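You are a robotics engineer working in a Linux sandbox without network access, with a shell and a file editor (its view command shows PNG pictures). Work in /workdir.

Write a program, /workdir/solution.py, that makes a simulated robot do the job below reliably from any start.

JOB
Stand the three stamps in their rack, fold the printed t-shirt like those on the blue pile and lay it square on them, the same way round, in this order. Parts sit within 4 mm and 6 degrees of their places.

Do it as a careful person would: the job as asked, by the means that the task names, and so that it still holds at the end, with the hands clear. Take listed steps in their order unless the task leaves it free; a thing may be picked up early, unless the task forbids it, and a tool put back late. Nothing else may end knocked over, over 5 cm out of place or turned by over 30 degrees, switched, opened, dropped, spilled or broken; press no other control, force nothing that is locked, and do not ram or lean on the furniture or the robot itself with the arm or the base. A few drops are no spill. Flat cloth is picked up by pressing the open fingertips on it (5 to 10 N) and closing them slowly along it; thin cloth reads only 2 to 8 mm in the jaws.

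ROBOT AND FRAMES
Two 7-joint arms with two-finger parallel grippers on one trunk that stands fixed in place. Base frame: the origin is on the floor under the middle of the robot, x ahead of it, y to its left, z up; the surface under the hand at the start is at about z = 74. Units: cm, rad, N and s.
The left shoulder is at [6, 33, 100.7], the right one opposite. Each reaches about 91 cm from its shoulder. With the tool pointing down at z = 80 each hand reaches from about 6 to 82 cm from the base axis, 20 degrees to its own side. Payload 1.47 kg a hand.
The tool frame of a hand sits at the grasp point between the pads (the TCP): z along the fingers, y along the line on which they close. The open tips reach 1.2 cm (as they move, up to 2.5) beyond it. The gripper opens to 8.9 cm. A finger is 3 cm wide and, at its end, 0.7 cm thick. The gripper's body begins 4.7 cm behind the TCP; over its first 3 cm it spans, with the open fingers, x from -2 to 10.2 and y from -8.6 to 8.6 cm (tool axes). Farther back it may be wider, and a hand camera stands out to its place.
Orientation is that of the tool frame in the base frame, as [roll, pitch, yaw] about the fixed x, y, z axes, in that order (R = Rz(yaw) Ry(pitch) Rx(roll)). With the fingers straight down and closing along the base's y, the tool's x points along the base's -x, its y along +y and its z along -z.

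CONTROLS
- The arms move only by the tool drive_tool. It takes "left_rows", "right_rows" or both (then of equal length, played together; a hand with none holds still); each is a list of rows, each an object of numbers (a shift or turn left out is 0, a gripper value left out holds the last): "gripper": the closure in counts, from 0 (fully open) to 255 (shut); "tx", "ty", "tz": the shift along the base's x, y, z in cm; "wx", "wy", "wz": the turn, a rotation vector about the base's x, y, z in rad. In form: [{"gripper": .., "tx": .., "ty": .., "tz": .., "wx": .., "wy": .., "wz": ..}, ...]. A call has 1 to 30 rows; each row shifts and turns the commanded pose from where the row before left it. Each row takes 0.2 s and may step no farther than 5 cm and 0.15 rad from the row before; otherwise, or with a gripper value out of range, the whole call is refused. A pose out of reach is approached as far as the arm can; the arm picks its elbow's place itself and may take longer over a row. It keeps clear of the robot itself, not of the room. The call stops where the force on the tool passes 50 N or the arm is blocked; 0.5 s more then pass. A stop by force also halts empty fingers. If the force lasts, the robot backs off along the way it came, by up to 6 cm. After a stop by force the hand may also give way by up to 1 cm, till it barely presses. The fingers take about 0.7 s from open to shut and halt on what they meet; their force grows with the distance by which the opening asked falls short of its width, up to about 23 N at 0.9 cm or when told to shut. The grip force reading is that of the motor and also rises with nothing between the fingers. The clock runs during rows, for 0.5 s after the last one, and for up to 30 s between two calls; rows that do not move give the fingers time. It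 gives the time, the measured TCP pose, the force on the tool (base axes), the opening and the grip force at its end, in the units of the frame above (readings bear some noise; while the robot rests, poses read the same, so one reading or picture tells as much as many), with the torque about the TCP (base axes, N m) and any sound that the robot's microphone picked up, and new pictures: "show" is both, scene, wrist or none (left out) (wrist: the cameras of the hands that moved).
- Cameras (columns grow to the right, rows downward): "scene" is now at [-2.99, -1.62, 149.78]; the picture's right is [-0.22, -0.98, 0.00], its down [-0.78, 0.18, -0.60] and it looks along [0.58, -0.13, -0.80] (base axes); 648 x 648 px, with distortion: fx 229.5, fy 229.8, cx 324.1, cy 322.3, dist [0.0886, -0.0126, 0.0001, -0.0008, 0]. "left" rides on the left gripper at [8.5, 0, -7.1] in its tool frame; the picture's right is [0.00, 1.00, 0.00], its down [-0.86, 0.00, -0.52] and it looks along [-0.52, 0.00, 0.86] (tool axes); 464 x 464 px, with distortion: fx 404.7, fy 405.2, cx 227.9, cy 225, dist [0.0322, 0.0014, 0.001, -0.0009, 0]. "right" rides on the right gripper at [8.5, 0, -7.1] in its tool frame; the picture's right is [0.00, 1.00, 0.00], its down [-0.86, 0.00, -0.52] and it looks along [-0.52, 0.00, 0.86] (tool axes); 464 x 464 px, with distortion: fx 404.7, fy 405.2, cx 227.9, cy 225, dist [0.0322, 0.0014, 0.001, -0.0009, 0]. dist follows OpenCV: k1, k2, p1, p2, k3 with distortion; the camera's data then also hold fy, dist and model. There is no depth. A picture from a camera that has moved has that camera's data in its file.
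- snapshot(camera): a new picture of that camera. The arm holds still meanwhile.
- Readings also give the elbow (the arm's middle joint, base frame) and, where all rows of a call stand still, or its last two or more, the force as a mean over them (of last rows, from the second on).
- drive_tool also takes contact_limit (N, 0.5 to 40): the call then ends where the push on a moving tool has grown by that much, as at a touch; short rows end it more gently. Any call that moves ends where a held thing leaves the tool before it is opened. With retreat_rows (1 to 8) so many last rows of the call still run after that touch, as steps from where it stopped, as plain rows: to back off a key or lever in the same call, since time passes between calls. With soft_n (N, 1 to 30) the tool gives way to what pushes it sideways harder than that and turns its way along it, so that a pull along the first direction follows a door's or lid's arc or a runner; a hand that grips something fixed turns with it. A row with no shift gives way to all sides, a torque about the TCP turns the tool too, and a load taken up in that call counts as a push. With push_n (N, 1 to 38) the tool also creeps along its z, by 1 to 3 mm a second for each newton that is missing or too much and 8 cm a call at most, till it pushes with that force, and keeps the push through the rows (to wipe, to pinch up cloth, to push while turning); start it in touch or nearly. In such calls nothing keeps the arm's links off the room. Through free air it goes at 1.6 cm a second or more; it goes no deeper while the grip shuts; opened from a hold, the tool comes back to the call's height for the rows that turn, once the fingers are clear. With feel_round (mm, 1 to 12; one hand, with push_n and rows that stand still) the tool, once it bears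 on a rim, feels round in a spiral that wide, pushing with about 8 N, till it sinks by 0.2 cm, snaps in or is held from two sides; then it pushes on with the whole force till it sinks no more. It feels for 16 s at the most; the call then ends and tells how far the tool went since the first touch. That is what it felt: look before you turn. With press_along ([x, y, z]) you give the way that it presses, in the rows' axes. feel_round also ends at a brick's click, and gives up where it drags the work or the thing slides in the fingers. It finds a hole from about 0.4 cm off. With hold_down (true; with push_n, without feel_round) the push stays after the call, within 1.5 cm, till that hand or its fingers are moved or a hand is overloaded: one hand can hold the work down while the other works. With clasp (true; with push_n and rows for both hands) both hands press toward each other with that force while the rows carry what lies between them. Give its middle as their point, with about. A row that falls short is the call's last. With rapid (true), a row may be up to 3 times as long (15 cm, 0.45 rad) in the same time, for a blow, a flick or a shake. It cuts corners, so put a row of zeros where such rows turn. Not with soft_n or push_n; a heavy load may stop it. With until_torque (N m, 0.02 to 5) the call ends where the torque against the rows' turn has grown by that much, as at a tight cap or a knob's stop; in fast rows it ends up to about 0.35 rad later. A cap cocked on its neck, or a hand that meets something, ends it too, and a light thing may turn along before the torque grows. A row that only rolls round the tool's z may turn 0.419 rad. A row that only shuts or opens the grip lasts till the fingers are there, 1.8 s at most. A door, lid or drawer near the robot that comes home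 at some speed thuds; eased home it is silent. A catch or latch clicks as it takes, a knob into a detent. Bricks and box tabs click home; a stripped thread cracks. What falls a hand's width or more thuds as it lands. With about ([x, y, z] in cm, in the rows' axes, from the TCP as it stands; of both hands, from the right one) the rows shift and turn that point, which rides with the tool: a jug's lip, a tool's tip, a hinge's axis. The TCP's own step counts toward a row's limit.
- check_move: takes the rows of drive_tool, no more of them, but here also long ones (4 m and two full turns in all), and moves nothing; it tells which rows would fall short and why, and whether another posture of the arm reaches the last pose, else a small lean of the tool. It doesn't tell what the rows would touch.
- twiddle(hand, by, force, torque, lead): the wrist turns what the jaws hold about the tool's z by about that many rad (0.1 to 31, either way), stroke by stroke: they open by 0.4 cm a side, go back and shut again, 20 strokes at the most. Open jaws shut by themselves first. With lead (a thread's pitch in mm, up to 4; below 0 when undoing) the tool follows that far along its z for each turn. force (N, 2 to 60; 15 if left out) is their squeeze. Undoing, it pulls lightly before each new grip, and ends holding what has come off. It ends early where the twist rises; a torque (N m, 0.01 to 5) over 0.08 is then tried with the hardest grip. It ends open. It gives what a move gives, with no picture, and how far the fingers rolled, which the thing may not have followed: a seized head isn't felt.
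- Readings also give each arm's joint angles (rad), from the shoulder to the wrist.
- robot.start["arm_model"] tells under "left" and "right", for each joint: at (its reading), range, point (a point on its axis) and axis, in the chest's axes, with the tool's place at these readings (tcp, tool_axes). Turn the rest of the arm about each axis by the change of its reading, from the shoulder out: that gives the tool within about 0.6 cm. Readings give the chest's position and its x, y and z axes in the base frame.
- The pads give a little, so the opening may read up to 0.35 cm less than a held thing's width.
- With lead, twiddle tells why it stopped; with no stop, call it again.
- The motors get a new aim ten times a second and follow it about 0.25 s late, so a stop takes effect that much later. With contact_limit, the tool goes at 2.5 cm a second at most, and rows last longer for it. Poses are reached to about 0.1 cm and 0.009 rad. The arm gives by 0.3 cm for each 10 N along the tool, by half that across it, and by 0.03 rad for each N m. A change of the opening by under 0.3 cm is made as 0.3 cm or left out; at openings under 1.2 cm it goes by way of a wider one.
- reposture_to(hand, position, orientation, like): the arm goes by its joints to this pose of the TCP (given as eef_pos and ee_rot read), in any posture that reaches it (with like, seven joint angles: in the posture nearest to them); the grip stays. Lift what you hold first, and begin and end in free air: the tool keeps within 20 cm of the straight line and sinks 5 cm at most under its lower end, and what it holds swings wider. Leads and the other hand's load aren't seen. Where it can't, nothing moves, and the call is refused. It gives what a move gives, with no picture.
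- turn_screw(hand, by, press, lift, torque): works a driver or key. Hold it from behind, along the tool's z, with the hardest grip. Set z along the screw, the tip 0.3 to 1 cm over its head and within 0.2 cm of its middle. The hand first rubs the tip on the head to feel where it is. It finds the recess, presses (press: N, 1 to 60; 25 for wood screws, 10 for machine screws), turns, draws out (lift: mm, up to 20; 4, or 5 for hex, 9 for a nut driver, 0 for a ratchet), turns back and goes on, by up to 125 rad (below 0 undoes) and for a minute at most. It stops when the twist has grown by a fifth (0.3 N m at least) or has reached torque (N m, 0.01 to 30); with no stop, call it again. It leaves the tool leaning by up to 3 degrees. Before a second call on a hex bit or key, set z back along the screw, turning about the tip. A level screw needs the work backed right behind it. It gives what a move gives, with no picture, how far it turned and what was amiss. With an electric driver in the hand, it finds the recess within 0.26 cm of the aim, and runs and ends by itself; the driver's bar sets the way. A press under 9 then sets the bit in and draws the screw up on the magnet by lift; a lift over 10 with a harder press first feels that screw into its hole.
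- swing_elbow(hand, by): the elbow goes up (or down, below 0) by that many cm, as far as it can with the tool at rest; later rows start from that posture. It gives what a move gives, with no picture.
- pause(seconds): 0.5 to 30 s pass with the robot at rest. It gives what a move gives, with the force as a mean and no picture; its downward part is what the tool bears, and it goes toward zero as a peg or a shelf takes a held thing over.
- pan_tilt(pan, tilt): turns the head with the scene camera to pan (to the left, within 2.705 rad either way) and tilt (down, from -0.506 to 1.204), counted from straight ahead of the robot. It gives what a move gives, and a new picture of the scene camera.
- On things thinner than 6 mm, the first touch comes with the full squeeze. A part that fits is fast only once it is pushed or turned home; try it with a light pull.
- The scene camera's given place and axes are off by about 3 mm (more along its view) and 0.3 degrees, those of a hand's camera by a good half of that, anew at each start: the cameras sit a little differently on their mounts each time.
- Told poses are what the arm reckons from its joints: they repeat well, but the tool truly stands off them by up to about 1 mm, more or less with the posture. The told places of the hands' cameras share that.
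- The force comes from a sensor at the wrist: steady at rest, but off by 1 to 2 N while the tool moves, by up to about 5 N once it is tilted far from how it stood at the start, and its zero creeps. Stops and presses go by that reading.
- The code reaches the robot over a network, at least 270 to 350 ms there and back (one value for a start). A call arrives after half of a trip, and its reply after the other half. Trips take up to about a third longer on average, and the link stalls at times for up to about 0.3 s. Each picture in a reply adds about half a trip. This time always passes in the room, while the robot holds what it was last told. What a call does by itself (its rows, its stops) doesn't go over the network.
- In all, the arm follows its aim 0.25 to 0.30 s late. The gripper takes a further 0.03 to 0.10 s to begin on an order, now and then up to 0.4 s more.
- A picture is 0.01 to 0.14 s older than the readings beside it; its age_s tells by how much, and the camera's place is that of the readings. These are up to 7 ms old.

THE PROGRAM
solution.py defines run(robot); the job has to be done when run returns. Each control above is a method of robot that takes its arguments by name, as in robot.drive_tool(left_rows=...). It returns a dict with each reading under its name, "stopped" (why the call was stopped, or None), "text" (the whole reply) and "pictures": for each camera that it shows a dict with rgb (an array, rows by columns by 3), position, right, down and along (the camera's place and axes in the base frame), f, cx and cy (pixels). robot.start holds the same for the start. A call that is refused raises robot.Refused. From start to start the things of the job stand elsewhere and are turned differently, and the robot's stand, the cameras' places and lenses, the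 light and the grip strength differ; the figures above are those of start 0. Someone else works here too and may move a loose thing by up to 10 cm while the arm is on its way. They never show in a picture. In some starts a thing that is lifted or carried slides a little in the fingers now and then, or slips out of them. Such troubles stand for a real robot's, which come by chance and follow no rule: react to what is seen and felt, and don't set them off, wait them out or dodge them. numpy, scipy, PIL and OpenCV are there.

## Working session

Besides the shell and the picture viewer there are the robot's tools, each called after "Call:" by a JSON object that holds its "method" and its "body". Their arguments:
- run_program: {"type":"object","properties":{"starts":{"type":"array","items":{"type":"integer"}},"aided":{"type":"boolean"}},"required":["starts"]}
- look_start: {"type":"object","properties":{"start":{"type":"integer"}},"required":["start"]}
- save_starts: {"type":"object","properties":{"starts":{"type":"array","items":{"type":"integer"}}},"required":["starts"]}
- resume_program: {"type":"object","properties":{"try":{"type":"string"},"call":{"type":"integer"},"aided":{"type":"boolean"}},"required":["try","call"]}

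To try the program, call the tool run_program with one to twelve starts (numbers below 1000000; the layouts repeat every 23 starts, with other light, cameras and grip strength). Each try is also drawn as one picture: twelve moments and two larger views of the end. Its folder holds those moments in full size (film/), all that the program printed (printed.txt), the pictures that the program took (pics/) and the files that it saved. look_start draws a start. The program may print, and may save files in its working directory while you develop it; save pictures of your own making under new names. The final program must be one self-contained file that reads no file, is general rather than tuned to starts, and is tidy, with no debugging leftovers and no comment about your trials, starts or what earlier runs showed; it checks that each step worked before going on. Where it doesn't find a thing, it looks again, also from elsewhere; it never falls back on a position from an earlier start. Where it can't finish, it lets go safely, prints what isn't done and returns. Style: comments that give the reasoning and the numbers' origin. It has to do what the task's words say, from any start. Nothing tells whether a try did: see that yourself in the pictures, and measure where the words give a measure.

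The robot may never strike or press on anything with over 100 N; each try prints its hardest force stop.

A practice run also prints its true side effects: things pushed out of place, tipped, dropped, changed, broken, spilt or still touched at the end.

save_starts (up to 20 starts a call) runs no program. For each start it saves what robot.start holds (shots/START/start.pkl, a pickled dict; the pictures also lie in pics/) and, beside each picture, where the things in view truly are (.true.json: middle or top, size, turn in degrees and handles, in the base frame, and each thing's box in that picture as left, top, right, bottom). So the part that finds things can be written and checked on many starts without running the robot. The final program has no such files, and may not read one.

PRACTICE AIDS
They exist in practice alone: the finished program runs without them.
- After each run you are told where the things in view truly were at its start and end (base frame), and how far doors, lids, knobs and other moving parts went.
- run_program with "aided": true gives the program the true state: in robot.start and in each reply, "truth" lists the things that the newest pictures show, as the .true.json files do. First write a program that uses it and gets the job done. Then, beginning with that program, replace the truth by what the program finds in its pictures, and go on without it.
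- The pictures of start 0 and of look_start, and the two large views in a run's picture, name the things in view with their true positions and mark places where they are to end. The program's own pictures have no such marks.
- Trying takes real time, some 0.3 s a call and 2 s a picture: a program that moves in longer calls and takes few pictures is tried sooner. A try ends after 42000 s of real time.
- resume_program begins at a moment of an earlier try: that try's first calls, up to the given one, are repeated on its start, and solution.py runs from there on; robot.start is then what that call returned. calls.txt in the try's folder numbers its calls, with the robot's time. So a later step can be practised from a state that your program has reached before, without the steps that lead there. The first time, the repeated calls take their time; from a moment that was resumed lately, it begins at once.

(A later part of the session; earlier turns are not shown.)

View /workdir/dev/a.png

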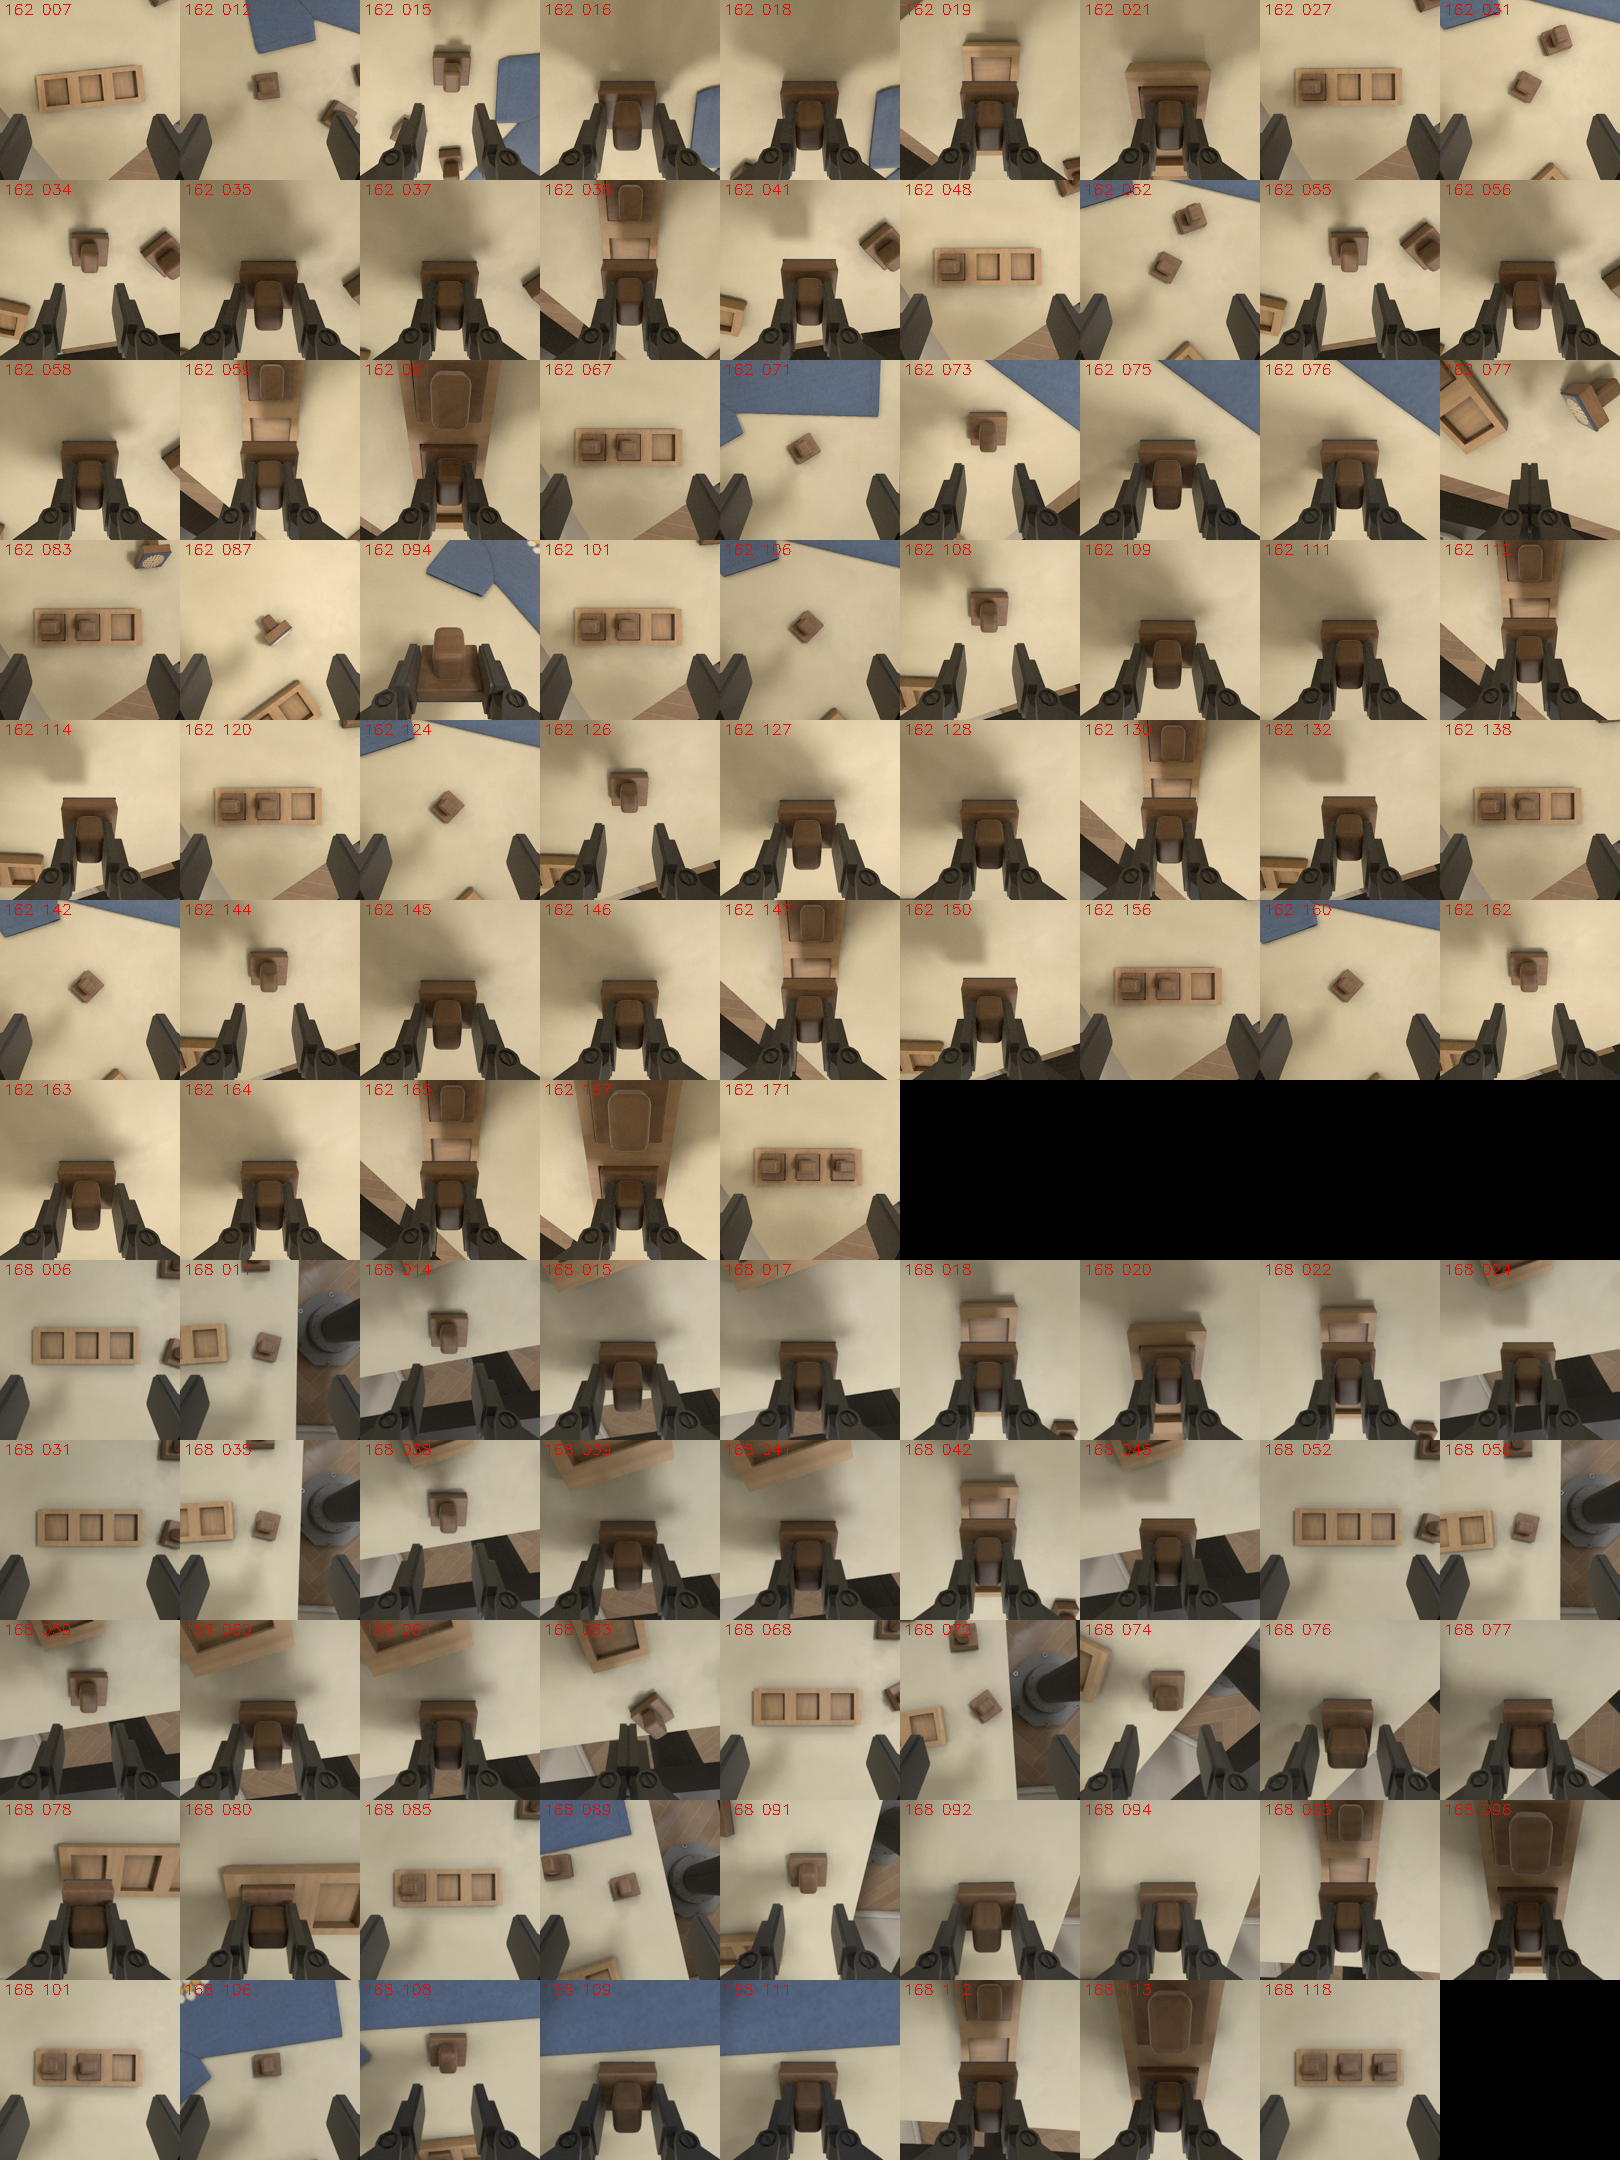

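View /workdir/runs/067_start165/film.png

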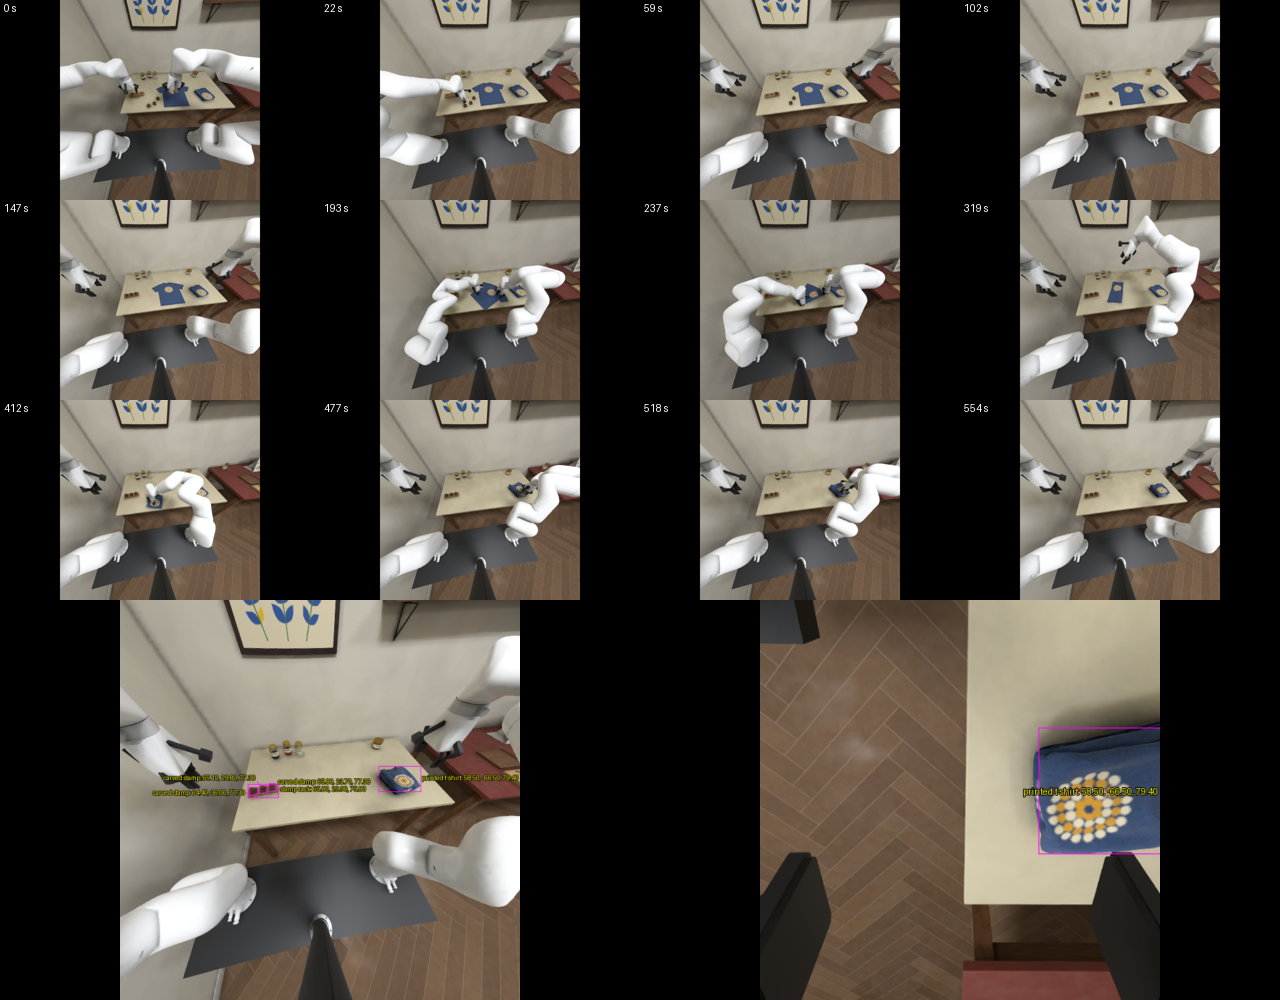

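```bash
cd /workdir && for r in $(ls runs | cut -c1-3 | sort -u | tail -24); do d=$(ls -d runs/${r}_* | head -1); n=$(ls -d runs/${r}_* | wc -l); h=$(sed -n '/^class Drag/,/^class ShirtJob/p' $d/solution.py | grep -v DEV | md5sum | cut -c1-6); echo $r $n $h $(ls -d runs/${r}_* | sed 's/.*start//' | tr '\n' ' '); done; cat dev/util.py; cat dev/build.sh; ls dev | tr '\n' ' '
```

```text
039 1 67d5db 119
040 1 67d5db 121
041 12 67d5db 123 124 125 126 127 128 129 130 131 132 133 134
042 1 d41d8c 125
043 1 d41d8c 125
044 2 67d5db 125 126
045 1 d41d8c 104
046 1 d41d8c 125
047 1 d41d8c 125
048 1 d41d8c 125
049 1 d41d8c 125
050 1 d41d8c 125
051 1 d41d8c 125
052 12 67d5db 0 1 10 125 2 3 4 5 6 7 8 9
053 8 67d5db 0 11 12 13 14 3 6 9
054 8 67d5db 15 16 17 18 19 20 21 22
055 8 67d5db 0 13 20 21 22 6 8 9
056 6 67d5db 20 21 22 3 5 7
057 12 67d5db 135 136 137 138 139 140 141 142 143 144 148 149
058 12 67d5db 145 146 147 150 151 152 153 154 155 156 157 158
064 1 f585be 155
065 1 f585be 152
066 12 f585be 1005 1020 1021 1023 1027 1032 1037 1038 1054 1070 1086 1089
067 12 f585be 159 160 161 162 163 164 165 166 167 168 169 170
import numpy as np, cv2, pickle, json, glob
def load(s): return pickle.load(open(f'/workdir/shots/{s}/start.pkl','rb'))
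def truth(s):
    T={}
    out=[]
    for c in ['scene','left','right']:
        for t in json.load(open(f'/workdir/shots/{s}/pics/000_{c}.true.json'))['things']:
            k=(t['name'],tuple(t['centre']))
            if k not in T: T[k]=t
    return list(T.values())
def loadpic(path):
    p=json.load(open(path.replace('.png','.json')))
    p={k:(np.array(v) if isinstance(v,list) else v) for k,v in p.items()}
    p['rgb']=cv2.imread(path)[:,:,::-1].copy()
    return p
def project(p,P):
    P=np.asarray(P,float)-p['position']
    z=P@p['along']; x=P@p['right']/z; y=P@p['down']/z
    k1,k2,p1,p2,k3=p['dist']; r2=x*x+y*y
    g=1+k1*r2+k2*r2*r2+k3*r2**3
    xd=x*g+2*p1*x*y+p2*(r2+2*x*x); yd=y*g+p1*(r2+2*y*y)+2*p2*x*y
    uv=np.stack([p['f']*xd+p['cx'],p['fy']*yd+p['cy']],-1)
    uv[(z<=0)|(r2>4)]=-1000
    return uv
def ortho(p,x0,x1,y0,y1,z,s):
    xs=x1-(np.arange(int((x1-x0)*s))+.5)/s; ys=y1-(np.arange(int((y1-y0)*s))+.5)/s
    X,Y=np.meshgrid(xs,ys,indexing='ij')
    uv=project(p,np.stack([X,Y,np.full_like(X,z)],-1)).astype(np.float32)
    return cv2.remap(p['rgb'],uv[...,0],uv[...,1],cv2.INTER_CUBIC)
def save(n,im): cv2.imwrite(n,np.ascontiguousarray(im[:,:,::-1]) if im.ndim==3 else im)
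def grid(ims,n):
    ims=list(ims)
    while len(ims)%n: ims.append(np.zeros_like(ims[0]))
    return np.vstack([np.hstack(ims[i:i+n]) for i in range(0,len(ims),n)])
def runpics(run):
    """[(call no, camera, pic dict, state, truth)]"""
    R=glob.glob(f'/workdir/runs/{run}')[0]
    log=pickle.load(open(R+'/log.pkl','rb')); out=[]
    fs={c:[f for f in sorted(glob.glob(R+f'/pics/*_{c}.png')) if '/000_' not in f] for c in ('left','right','scene')}
    for n,c,pos,st,tr in log: out.append((n,c,fs[c].pop(0),st,tr))
    return R,out
cd /workdir/dev
if [ "$1" = final ]; then cat p1_base.py p2_stamps.py p3_see.py p4_fold.py p5_run.py | grep -v "#DEV" > ../solution.py
else cat p1_base.py p2_stamps.py p3_see.py p4_fold.py p5_run.py harness.py e8.py > ../solution.py; fi
a.png a1.png a2.png a3.png b.png bres.sh bres2.sh build.sh c.png cast.pkl cast.py chk1.py chk2.py chk2b.py chk3.py cre.py cur.py d154.py d155.py d156.py drag019.png dropsum.sh e1.py e10.py e11.py e2.py e3.py e4.py e5.py e5_v019.py e5_v020.py e6.py e7.py e8.py e9.py ed.py ev.py fal.py fal2.py fal3.py fallen.pkl final016.png final017.png final018.png final020.png final021.png final022.png final023.png final024.png final041.png final057.png g1.py harness.py keep land.py layouts.pkl lib0.py m1.py m2.py mkres.py mock.py mockall.sh neck.py own.py p1_base.py p1_v041.py p2_stamps.py p2_v023.py p2_v041.py p3_see.py p3_v016.py p3_v024.py p4_fold.py p4_old.py p4_v012.py p4_v015.py p4_v016.py p4_v017.py p4_v018.py p4_v019.py p4_v020.py p4_v021.py p4_v022.py p4_v024.py p4_v057.py p5_run.py pile.py probe.py r152.py r155.py res_data.py rid.py rid2.py seq.py seq2.py sh2.py sh3.py sheet.py sheet2.py sheet3.py side.py sleeves.py solution_v023.py solution_v024.py solution_v041.py solution_v057.py solution_v058.py solution_v066.py sp.py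 st.py t1.py t10.py t11.py t12.py t13.py t14.py t15.py t16.py t17.py t18.py t19.py t2.py t3.py t4.py t5.py t6.py t7.py t8.py t9.py track.py trim019.png util.py v.py vw.py 
```

```bash
cd /workdir && cat dev/p3_see.py
```

```text
# ----------------------------------------------------------------------- seeing shirts

# Sizes as hand pictures from above show them. A shirt's own origin is the middle of its print,
# with x towards the collar. Lying flat it reaches from -28 to 16.5 that way, its body is 33
# wide, and its sleeves begin at x = 0 and span 50.
PRINT_RADIUS = 6.6
HEM, COLLAR = -28.0, 16.5
FOLDED = (11.45, 9.45)  # half the length and width of the shirts on the pile
PRINT_OFFSET = -3.8  # of a folded shirt's print from its middle
PILE_TOP = TABLE + 4.1
CLOTH = TABLE + 0.4  # the top of the flat shirt


class Shirt:
    """A shirt, folded or not: its outline in its own axes, its print's dots in the base frame."""

    def __init__(self, plan, shape, print_middle):
        self.area = shape.sum() / plan.scale ** 2
        points, rim = plan.points[shape], plan.points[shape & ~ndimage.binary_erosion(shape)]
        pale = plan.points[shape & ~plan.cloth()]
        self.dots = pale[np.linalg.norm(pale - print_middle, axis=1) < PRINT_RADIUS + 1]
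        self.place = Place(*print_middle, self.axis_of(rim - print_middle))
        self.points, self.rim = self.place.to_own(points), self.place.to_own(rim)
        # The print lies in the collar's half of the length, but in the other once that is folded.
        self.point_collar(bearing(print_middle - points.mean(axis=0)) + 180 * self.is_packet)

    @staticmethod
    def axis_of(rim):
        """Hem, seams and folds are straight and square to each other, so along the right axes
        the outline's points heap up at a few values."""
        def heaping(yaw):
            counts = [np.histogram(values, 800, (-40, 40))[0].astype(float)
                      for values in (rim @ spin([0, 0, yaw]))[:, :2].T]
            return np.sum(ndimage.gaussian_filter1d(counts, 4) ** 2)
        return max(np.arange(0, 90, 0.25), key=heaping)

    def point_collar(self, yaw):
        """Of the four ways that the axes may point, take the one nearest to `yaw`."""
        turn = 90 * round((yaw - self.place.yaw) / 90)
        self.place = self.place._replace(yaw=wrap(self.place.yaw + turn))
        self.points, self.rim = (part @ spin([0, 0, turn]) for part in (self.points, self.rim))
        return self

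    def span(self, axis, at, breadth=0.5):
        """Where the cloth begins and ends along an axis, at `at` on the other one."""
        values = self.points[np.abs(self.points[:, 1 - axis] - at) < breadth, axis]
        if not len(values):
            raise Mishap("the t-shirt does not have the shape that it should")
        return values.min(), values.max()

    def print_width(self, yaw):
        """Across `yaw`. A disc is four standard deviations wide, which stray pale specks at
        the cloth's edge hardly change."""
        return 4 * (flat(self.dots) / heading(yaw)).imag.std()

    @property
    def box(self):
        """The lowest and the highest x and y."""
        return self.points[:, :2].min(axis=0), self.points[:, :2].max(axis=0)

    @property
    def centre(self):
        """The middle of the box, with the shirt's yaw."""
        return self.place.at(*np.mean(self.box, axis=0), self.place.z)

    @property
    def size(self):
        return self.box[1] - self.box[0]

    @property
    def is_packet(self):
        """Folded both ways. Before its last fold it is still 35 cm long."""
        return self.size.max() < 29


def find_print(plan, area):
    """The middle of the print-sized disc within `area` that holds least blue, or None."""
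    dots = area & plan.seen & ~plan.cloth()
    density = ndimage.gaussian_filter(dots.astype(float), PRINT_RADIUS / 2 * plan.scale)
    if density.max() < 0.45:  # the dots cover three quarters of the print
        return None
    middle = plan.points[np.unravel_index(density.argmax(), density.shape)]
    for _ in range(3):
        disc = np.linalg.norm(plan.points - middle, axis=-1) < PRINT_RADIUS + 1
        middle = plan.points[disc & dots].mean(axis=0)
    return middle


def hull_of(mask):
    hull = np.zeros(mask.shape, np.uint8)
    if mask.any():
        fill_hull(hull, np.argwhere(mask)[:, ::-1])
    return hull > 0


def find_shirts(plan):
    """The blue shapes with a print on them."""
    labels, count = ndimage.label(ndimage.binary_opening(plan.cloth()))
    shirts = []
    for shape in (labels == label for label in range(1, count + 1)):
        if shape.sum() < 150 * plan.scale ** 2:  # half the blue of a folded shirt
            continue
        # On a folded shirt the print reaches the fold, so it is no hole in the blue.
        hull = hull_of(shape)
        middle = find_print(plan, hull)
        if middle is not None:
            disc = np.linalg.norm(plan.points - middle, axis=-1) < PRINT_RADIUS + 1
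            shirts.append(Shirt(plan, ndimage.binary_fill_holes(shape | disc & hull), middle))
    return shirts


def find_clutter(picture):
    """Points of the table, as complex numbers, that are hidden by anything but the shirts."""
    plan = Plan(picture, (75, -35, TABLE), 55, 1)
    shirts = ndimage.binary_fill_holes(plan.grown(plan.cloth(), 3))
    return flat(plan.points[ndimage.binary_opening(~plan.bare() & ~shirts)])


def gap_to_box(points, place, half_x, half_y):
    """The distance of complex points from a rectangle; negative inside it."""
    own = (points - flat(place)) / heading(place.yaw)
    x, y = np.abs(own.real) - half_x, np.abs(own.imag) - half_y
    return np.hypot(np.maximum(x, 0), np.maximum(y, 0)) + np.minimum(np.maximum(x, y), 0)
```

```bash
cd /workdir/dev && cat neck.py; echo ------; cat land.py; echo -----; cmp cur.py ../solution.py && echo cur-same; cat p1_base.py
```

```text
# box edges (y) and true neck in the shirt's measured axes at each measure
import re,sys,glob,numpy as np
for R in sorted(glob.glob(f'/workdir/runs/{sys.argv[1]}_start*'),key=lambda r:int(r.split('start')[1])):
    t=open(R+'/log.txt').read().split('SHIRT')[-1]; out=[]
    M=re.findall(r'# shirt (\[.*?\]) \S+ (\[\[.*?\]\]) \S+ (\[\[.*?\]\]).*\n   T (\[.*?\]) (\S+) (\[\[.*?\]\]) (\[.*?\])',t)
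    for p,box,sp,c,top,oc,neck in M:
        p,box,neck,sp=eval(p),np.array(eval(box)),eval(neck),eval(sp)
        if np.ptp(box[:,1])>30 or abs(p[2]-78.1)<.05 or p[2]>79: continue
        z=(complex(*neck[:2])-complex(*p[:2]))/np.exp(1j*np.radians(p[3]))
        out.append((np.ptp(box[:,0])>30,' '.join('%.1f/%.1f'%tuple(s) for s in sp)+' neck %.1f,%.1f'%(z.real-box[1,0],z.imag)))
    strips=[o for s,o in out if s]; pk=[o for s,o in out if not s]
    print(R.split('start')[1].ljust(3),' | '.join(strips[:1]+pk[:1]))
------
# one line per try: the packet before and right after the drag, in the true pile's axes
import re,sys,glob,pickle,numpy as np
for r in sys.argv[1:]:
  for R in sorted(glob.glob(f'/workdir/runs/{r}_start*'),key=lambda r:int(r.split('start')[1])):
    txt=open(R+'/log.txt').read()
    if '# beside' not in txt: continue
    L=pickle.load(open(R+'/log.pkl','rb')); n0=int(re.findall(r'@(\d+)',txt.split('PACKET')[1])[0])
    p=[t for l in L if l[0]<n0+3 for t in l[4] or [] if t['name'].startswith('folded') and t['centre'][2]>76][-1]
    c=complex(*p['centre'][:2]); h=np.exp(1j*np.radians(p['yaw']+90)); o=lambda v:(complex(*v[:2])-c)/h
    a,b=txt.split('# beside')[:2]; pat=r'# shirt (\[.*?\]) \S+ (\[\[.*?\]\]).*\n   T (\[.*?\]) (\S+) (\[\[.*?\]\]) (\[.*?\])'
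    if not re.findall(pat,b): continue
    A=[eval(x) for x in re.findall(pat,a)[-1]]; B=[eval(x) for x in re.findall(pat,b)[0]]; seen=eval(re.findall(r'# pile (.*)',txt)[-1])
    ax=lambda X:np.angle(o(X[5])-o(X[2]),deg=True)
    print(R[14:].ljust(12),'turn',re.findall(r'# turn (\d+)',txt)[-1],'side %2s'%re.findall(r'sideways (\d+)',txt)[-1],'pile err %4.1f %4.1f %4.1f'%(o(seen).real,o(seen).imag,seen[3]-p['yaw']-90),
      '| seen yaw %3.0f true %3.0f off %4.1f w %.1f'%(A[0][3]-p['yaw']-90,ax(A),-np.mean(A[1],0)[1],np.ptp(A[1],axis=0)[1]),'| c %4.1f %4.1f neck %4.1f %4.1f ax %3.0f top %.1f'%(o(B[2]).real,o(B[2]).imag,o(B[5]).real,o(B[5]).imag,ax(B),B[3]))
-----
cur-same
"""Stand three stamps in their rack, then fold the t-shirt and lay it on its pile.

Lengths are in cm, angles in degrees and forces in N, all in the robot's base frame.
"""
from collections import namedtuple
from functools import cached_property, partial
from itertools import product

import cv2
import numpy as np
from scipy import ndimage
from scipy.interpolate import CubicHermiteSpline
from scipy.spatial.transform import Rotation

# ------------------------------------------------------------------------------ robot

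HANDS = ("left", "right")
TABLE = 74.0
TABLE_WIDTH = 140.0
SHOULDER = {"left": np.array([6, 33, 100.7]), "right": np.array([6, -33, 100.7])}
MIRROR = {"left": -1, "right": 1}  # the arms' joints count in mirrored senses
FULL_OPENING = 8.9
CAMERA_ON_TOOL = np.array([8.5, 0, -7.1])
CAMERA_SLANT = 31.0  # between a hand camera's view and the fingers

# From the arm model: the wrist's middle lies 24.7 cm behind the TCP and 7.6 cm off the
# tool's axis, and upper arm and forearm add up to 64.9 cm, of which 2 are kept in hand.
WRIST_BEHIND, WRIST_ASIDE, MAX_STRETCH = 24.7, 7.6, 62.9


class Trouble(Exception):
    """A step failed and could not be put right."""


class Mishap(Trouble):
    """A step was broken off, but may work after a fresh look."""


# One corner of a hand's path. The hand gets there in rows of at most `step` cm, while its
# fingers go to `opening` (None: they stay).
Waypoint = namedtuple("Waypoint", "pos rot opening step", defaults=(None, 4.5))


def spin(vector):
    """The rotation matrix of a rotation vector."""
    return Rotation.from_rotvec(vector, degrees=True).as_matrix()


def wrap(angle, period=360):
    """The angle of least size that equals `angle` up to whole periods."""
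    return (angle + period / 2) % period - period / 2


def bearing(vector):
    return np.degrees(np.arctan2(vector[1], vector[0]))


def flat(points):
    """Points as complex numbers x + iy, which makes turning many of them a product."""
    points = np.asarray(points, float)
    return points[..., 0] + 1j * points[..., 1]


def heading(yaw):
    return np.exp(1j * np.radians(yaw))


def tool(yaw, lean=0.0):
    """Fingers down, the camera looking towards `yaw`; `lean` swings the tips that way."""
    return spin([0, 0, yaw]) @ spin([0, -lean, 0]) @ np.diag([-1.0, 1.0, -1.0])


def parked(hand):
    """High and to the side, where a hand hides nothing on the table from the head camera."""
    y, yaw = {"left": (36, 90), "right": (-48, -90)}[hand]
    return Waypoint(np.array([36.0, y, 116.0]), tool(yaw))


def tip_length(opening):
    """How far the tips reach beyond the TCP (the fingers swing on links as they shut)."""
    return np.interp(opening, [0, 4.4, 7.0, FULL_OPENING], [2.4, 2.35, 1.75, 1.2])


def tips_at(point, rot, opening=0.0, step=4.5):
    """The waypoint that brings the middle between the fingertips to `point`."""
    return Waypoint(np.asarray(point) - tip_length(opening) * rot[:, 2], rot, opening, step)


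def raised(way, height, step=4.5):
    return way._replace(pos=way.pos + np.array([0, 0, height]), step=step)


def stretch(hand, way):
    """The least distance from shoulder to wrist that a pose needs."""
    arm = way.pos - WRIST_BEHIND * way.rot[:, 2] - SHOULDER[hand]
    along = arm @ way.rot[:, 2]
    return np.hypot(along, np.linalg.norm(arm - along * way.rot[:, 2]) - WRIST_ASIDE)


def first_in_reach(hand, ways, spare=0.0):
    """The first of some poses that the arm reaches, or else the nearest."""
    return min(ways, key=lambda way: max(stretch(hand, way), MAX_STRETCH - spare))


def drawn_in(hand, way):
    """A waypoint in free air, moved level towards the shoulder until it is in easy reach."""
    inward = (SHOULDER[hand] - way.pos) * (1, 1, 0)
    excess = max(0.0, stretch(hand, way) - MAX_STRETCH + 1)
    return way._replace(pos=way.pos + 1.2 * excess * inward / np.linalg.norm(inward))


def wrist_roll(hand, way):
    """The last joint's angle with the elbow up. It ends at 175 either way, which is where
    the hand camera faces the shoulder."""
    yaw = bearing(way.rot[:, 1]) - 90
    return wrap(MIRROR[hand] * (bearing(way.pos - SHOULDER[hand]) - yaw) - 180)


class Place(namedtuple("Place", "x y z yaw")):
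    """Where a thing stands: the origin of its own axes and its turn about the vertical."""

    @property
    def pos(self):
        return np.array(self[:3], float)

    def to_base(self, points):
        return np.asarray(points, float) @ spin([0, 0, self.yaw]).T + self.pos

    def to_own(self, points):
        return (np.asarray(points, float) - self.pos) @ spin([0, 0, self.yaw])

    def shifted(self, by):
        return Place(*(self.pos + by), self.yaw)

    def at(self, x, y, z, turn=0.0):
        """The place at its own x and y, on the level z."""
        return Place(*self.to_base((x, y, 0))[:2], z, self.yaw + turn)


class Arms:
    """Moves the hands through waypoints and keeps the latest readings."""

    def __init__(self, robot):
        self.robot = robot
        self.reading = dict(robot.start, pictures={})  # a hand may start beside the table
        self.table_colour = {}  # as each camera sees it

    def pose(self, hand):
        rot = Rotation.from_euler("xyz", self.reading[hand + "_ee_rot"]).as_matrix()
        return Waypoint(np.array(self.reading[hand + "_eef_pos"]), rot)

    def opening(self, hand):
        return self.reading[hand + "_gripper_width"]

    def picture(self, camera):
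        """The picture that came with the last move if it is unused, else a new one."""
        data = self.reading.get("pictures", {}).pop(camera, None)
        if data is None:
            data = self.robot.snapshot(camera=camera)["pictures"][camera]
        if camera not in self.table_colour:
            self.table_colour[camera] = Picture(data).table_colour()
        picture = Picture(data, self.table_colour[camera])
        if camera in HANDS:
            picture.hide_fingers(self.pose(camera), self.opening(camera))
        return picture

    def rows(self, paths, split=True):
        """Rows that take each hand from where it is through its path, all in step."""
        rows = {hand + "_rows": [] for hand in paths}
        at = {hand: self.pose(hand) for hand in paths}
        for ways in zip(*paths.values()):
            legs, count = {}, 1
            for hand, way in zip(paths, ways):
                shift = way.pos - at[hand].pos
                turn = Rotation.from_matrix(way.rot @ at[hand].rot.T).as_rotvec()
                legs[hand], at[hand] = np.r_[shift, turn], way
                if split:  # a row may turn by 0.15 rad at most
                    need = max(np.linalg.norm(shift) / way.step, np.linalg.norm(turn) / 0.14)
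                    count = max(count, int(np.ceil(need)))
            for hand, way in zip(paths, ways):
                row = dict(zip(("tx", "ty", "tz", "wx", "wy", "wz"),
                               (legs[hand] / count).tolist()))
                if way.opening is not None:
                    row["gripper"] = int(round(255 * (1 - way.opening / FULL_OPENING)))
                rows[hand + "_rows"] += [row] * count
        return rows

    def can_follow(self, paths):
        reply = self.robot.check_move(**self.rows(paths, split=False))
        return "would fall short" not in reply["text"]

    def follow(self, paths, show=None, **options):
        """Drive along {hand: [waypoints]}. False if something stopped the move."""
        rows = self.rows(paths)
        count = len(next(iter(rows.values())))
        for first in range(0, count, 30):
            if show and first + 30 >= count:
                options["show"] = show
            part = {name: some[first:first + 30] for name, some in rows.items()}
            self.reading = self.robot.drive_tool(**part, **options)
            if self.reading["stopped"]:
                return False
        return True

    def move(self, hand, *ways, **options):
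        return self.follow({hand: ways}, **options)

    def is_at(self, hand, way, within=0.6):
        now = self.pose(hand)
        turn = Rotation.from_matrix(way.rot @ now.rot.T).magnitude()
        return np.linalg.norm(way.pos - now.pos) < within and turn < 0.05

    def set_fingers(self, hands, opening, **options):
        self.follow({hand: [self.pose(hand)._replace(opening=opening)] * 2 for hand in hands},
                    **options)

    def open_wide(self, hand):
        """Wide open, the fingers hide least from the hand's camera."""
        if self.opening(hand) < FULL_OPENING - 0.5:
            self.set_fingers([hand], FULL_OPENING)

    def swing(self, hand, way):
        """Go through free air by the joints, to the posture with the elbow up. That keeps
        the elbows off the wall and off each other, and the joints away from their ends.
        False if the pose is not reached."""
        like = [np.radians(MIRROR[hand] * bearing(way.pos - SHOULDER[hand])),
                0.3, 0.0, 1.7, 0.0, 1.2, np.radians(wrist_roll(hand, way))]
        try:
            self.reading = self.robot.reposture_to(
                hand=hand, position=[float(value) for value in way.pos],
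                orientation=Rotation.from_matrix(way.rot).as_euler("xyz").tolist(),
                like=[float(angle) for angle in like])
        except self.robot.Refused:
            if not self.can_follow({hand: [way]}):
                return False
            self.move(hand, way)
        if way.opening is not None and abs(way.opening - self.opening(hand)) > 0.3:
            self.set_fingers([hand], way.opening)
        return self.is_at(hand, way)

    def rise(self, hands, height):
        """Lift the hands to `height` over the table, where they are lower."""
        lacks = {hand: TABLE + height - self.pose(hand).pos[2] for hand in hands}
        paths = {hand: [raised(self.pose(hand), min(lack, 5)),
                        drawn_in(hand, raised(self.pose(hand), lack))]
                 for hand, lack in lacks.items() if lack > 1}
        if paths:
            self.follow(paths)

    def travel(self, hand, way):
        """A swing may sag by 5 cm, so it starts from a height where that hits nothing. From a
        twisted posture there may be no direct one; the hand then goes by its parking place."""
        self.rise([hand], 16)
        if self.swing(hand, way):
            return
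        self.rise([hand], 25)
        self.swing(hand, parked(hand))
        if not self.swing(hand, way):
            raise Trouble(f"the {hand} hand cannot get to {np.round(way.pos)}")

    def park(self, hand):
        if not self.is_at(hand, parked(hand)):
            self.travel(hand, parked(hand))

    def withdraw(self):
        """Lower whatever is still held until it touches, let go of it, and park the hands."""
        holding = [hand for hand in HANDS
                   if self.reading[hand + "_gripper_force"] > 5 and self.opening(hand) > 0.15]
        if holding:
            down = max(self.pose(hand).pos[2] for hand in holding) - TABLE
            self.follow({hand: [raised(self.pose(hand), -down, step=0.5)] for hand in holding},
                        contact_limit=4)
            self.set_fingers(holding, min(max(map(self.opening, holding)) + 2, FULL_OPENING))
        for hand in HANDS:
            self.park(hand)

    def look_down(self, hand, point, distance, yaw):
        """A hand picture of `point` from `distance` away: from straight above if the arm
        gets there, else from as little aslant towards the shoulder as it needs."""
        outward = bearing(point - SHOULDER[hand])
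        for slant in range(0, 50, 5):
            tilt = spin(spin([0, 0, outward]) @ [0, -slant, 0])
            rot = tilt @ tool(yaw, -CAMERA_SLANT)
            way = Waypoint(point + distance * tilt[:, 2] - rot @ CAMERA_ON_TOOL, rot)
            if stretch(hand, way) < MAX_STRETCH - 1:
                break
        self.travel(hand, way)
        return self.picture(hand)


# ---------------------------------------------------------------------------- pictures

def box_corners(half_x, half_y, low, high):
    return np.array(list(product((-half_x, half_x), (-half_y, half_y), (low, high))), float)


def fill_hull(image, pixels, value=1):
    """Paint the convex hull of some points, to a sixteenth of a pixel."""
    hull = cv2.convexHull(np.round(np.clip(pixels, -5000, 5000) * 16).astype(np.int32))
    cv2.fillConvexPoly(image, hull, value, shift=4)


def sample(image, pixels):
    """The image's values at (column, row) positions; 0 outside it."""
    return ndimage.map_coordinates(image, [pixels[..., 1], pixels[..., 0]], order=1)


class Picture:
    """A camera picture with its geometry.

    Colours are log ratios, taken against the bare table's in the same camera, so that
    neither shade nor colour cast matters. Against the table, wood is redder (red over green)
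    by 0.2 to 0.3 and the cloth bluer (blue over red) by 0.75; the limits lie halfway.
    """

    def __init__(self, data, table_colour=(0.0, 0.0)):
        self.origin = np.array(data["position"], float)
        self.axes = np.array([data["right"], data["down"], data["along"]], float)
        self.focal = np.array([data["f"], data.get("fy", data["f"])])
        self.centre = np.array([data["cx"], data["cy"]])
        self.distortion = data.get("dist", np.zeros(5))
        rgb = np.asarray(data["rgb"], np.float32)
        self.light = np.log(rgb.mean(axis=2) + 4)
        red, green, blue = cv2.split(np.log(cv2.GaussianBlur(rgb, (0, 0), 0.8) + 4))
        self.redness = red - green - table_colour[0]
        self.blueness = blue - red - table_colour[1]
        self.clear = np.ones(self.light.shape, np.float32)  # 0 where a finger is in the way

    def project(self, points):
        local = (np.asarray(points, float) - self.origin) @ self.axes.T
        depth = np.maximum(local[..., 2], 0.1)
        # The lens model bends back far outside the picture, so stop short of that.
        x, y = (np.clip(local[..., axis] / depth, -1.6, 1.6) for axis in (0, 1))
        k1, k2, p1, p2, k3 = self.distortion
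        r2 = x * x + y * y
        gain = 1 + r2 * (k1 + r2 * (k2 + r2 * k3))
        bent = np.stack([x * gain + 2 * p1 * x * y + p2 * (r2 + 2 * x * x),
                         y * gain + 2 * p2 * x * y + p1 * (r2 + 2 * y * y)], axis=-1)
        return bent * self.focal + self.centre

    def onto_level(self, points, z):
        """Where the lines of sight through `points` meet the level z."""
        rays = np.asarray(points, float) - self.origin
        return self.origin + rays * (z - self.origin[2]) / rays[..., 2:]

    def hide_fingers(self, pose, opening):
        """Mask each finger: 3 cm wide, 0.7 cm thick at its tip, thicker towards its links."""
        tip, inner = tip_length(opening), opening / 2 - 0.1
        sections = ((tip + 0.1, 1.4, 1.0), (tip - 1.2, 1.7, 1.6), (tip - 6.5, 2.0, 4.5))
        for side in (-1, 1):
            corners = [(x, side * y, z) for z, half, thick in sections
                       for x in (-half, half) for y in (inner, inner + thick)]
            fill_hull(self.clear, self.project(corners @ pose.rot.T + pose.pos), 0)

    @cached_property
    def slopes(self):
        """Slopes (across, down) of lightness and redness. The broad slopes are taken off,
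        because shadows have soft edges and things sharp ones."""
        return [[ndimage.gaussian_filter(image, 1.1, order=order)
                 - ndimage.gaussian_filter(image, 4.0, order=order) for order in ((0, 1), (1, 0))]
                for image in (self.light, 2 * self.redness)]

    def edge_strength(self, pixels, along):
        """From 0 to 1, for edges in the directions `along`. It levels off at steps of more
        than about a fifth, so that no single strong edge rules a fit."""
        power = sum((sample(across, pixels) * along[:, 1] - sample(down, pixels) * along[:, 0]) ** 2
                    for across, down in self.slopes)
        return power ** 0.75 / (power ** 0.75 + 0.045 ** 1.5)

    def table_colour(self):
        """Most of what is bright around the middle of a view of the table is its bare top."""
        plan = Plan(self, self.onto_level(self.origin + self.axes[2], TABLE), 35, 1)
        light = plan.of(self.light)
        bright = plan.seen & (light > np.percentile(light[plan.seen], 90) - 0.3)
        return [np.median(plan.of(colour)[bright]) for colour in (self.redness, self.blueness)]


class Plan:
    """A picture redrawn as seen from above: a square of the level through `middle`, reaching
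    `radius` to each side, with `scale` cells per cm. Columns run along x, rows along y."""

    def __init__(self, picture, middle, radius, scale):
        self.picture, self.scale = picture, scale
        self.corner = np.asarray(middle, float) - (radius, radius, 0)
        cells = np.arange(int(2 * radius * scale) + 1)
        self.points = self.to_base(np.stack(np.meshgrid(cells, cells), axis=-1))
        self.pixels = picture.project(self.points)
        self.seen = self.of(picture.clear) > 0.99

    def of(self, image):
        return sample(image, self.pixels)

    def to_base(self, cells):
        flat = np.asarray(cells, float) / self.scale
        return self.corner + np.concatenate([flat, np.zeros_like(flat[..., :1])], axis=-1)

    def to_cells(self, points):
        """The cells behind `points`, as the camera sees them."""
        level = self.picture.onto_level(points, self.corner[2])
        return (level - self.corner)[..., :2] * self.scale

    def bare(self):
        """The table's own colour."""
        red, blue = (ndimage.median_filter(self.of(colour), 3)
                     for colour in (self.picture.redness, self.picture.blueness))
        return self.seen & (np.abs(red) < 0.05) & (np.abs(blue + 0.02) < 0.09)

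    def wood(self):
        return self.seen & (self.of(self.picture.redness) > 0.12)

    def cloth(self):
        """The white arms are as blue as the cloth's blurred edge, but fully blue only where they
        are burnt out, and the cloth is never much more than half that bright."""
        blue = self.of(self.picture.blueness * (self.picture.light < np.log(200))) * self.seen
        return (blue > 0.36) & ndimage.binary_dilation(blue > 0.55, iterations=self.scale + 1)

    def silhouette(self, place, shape):
        """The cells hidden by a thing. Its shape is a list of convex parts, given by corners."""
        image = np.zeros(self.seen.shape, np.uint8)
        for corners in shape:
            fill_hull(image, self.to_cells(place.to_base(corners)))
        return image > 0

    def grown(self, mask, by):
        """The mask widened by `by` cm all round."""
        return ndimage.distance_transform_edt(~mask) <= by * self.scale


class Table(namedtuple("Table", "front right left")):
    """The table's edges: x of the front one, y of the two sides."""

    def holds(self, points):
        x, y = points[..., 0], points[..., 1]
        return (x > self.front) & (y > self.right) & (y < self.left)


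def find_table(picture):
    plan = Plan(picture, (60, -15, TABLE), 100, 2)
    labels, _ = ndimage.label(ndimage.binary_opening(plan.bare(), iterations=2))
    ahead = labels[np.linalg.norm(plan.points[..., :2] - (60, -15), axis=-1) < 45]
    if not ahead.any():
        return None
    x, y, _ = plan.points[labels == np.bincount(ahead[ahead > 0]).argmax()].T
    # The top's front face has the same colour; seen from the head it adds about 1.3 cm.
    front = np.percentile(x[np.abs(y + 15) < 40], 0.3) + 1.3
    # The walls have much the table's colour. Only the front right corner shows against the
    # floor, so the left edge goes by the table's width.
    right = y[(x > front) & (x < front + 8)].min()
    return Table(front, right, right + TABLE_WIDTH)
```

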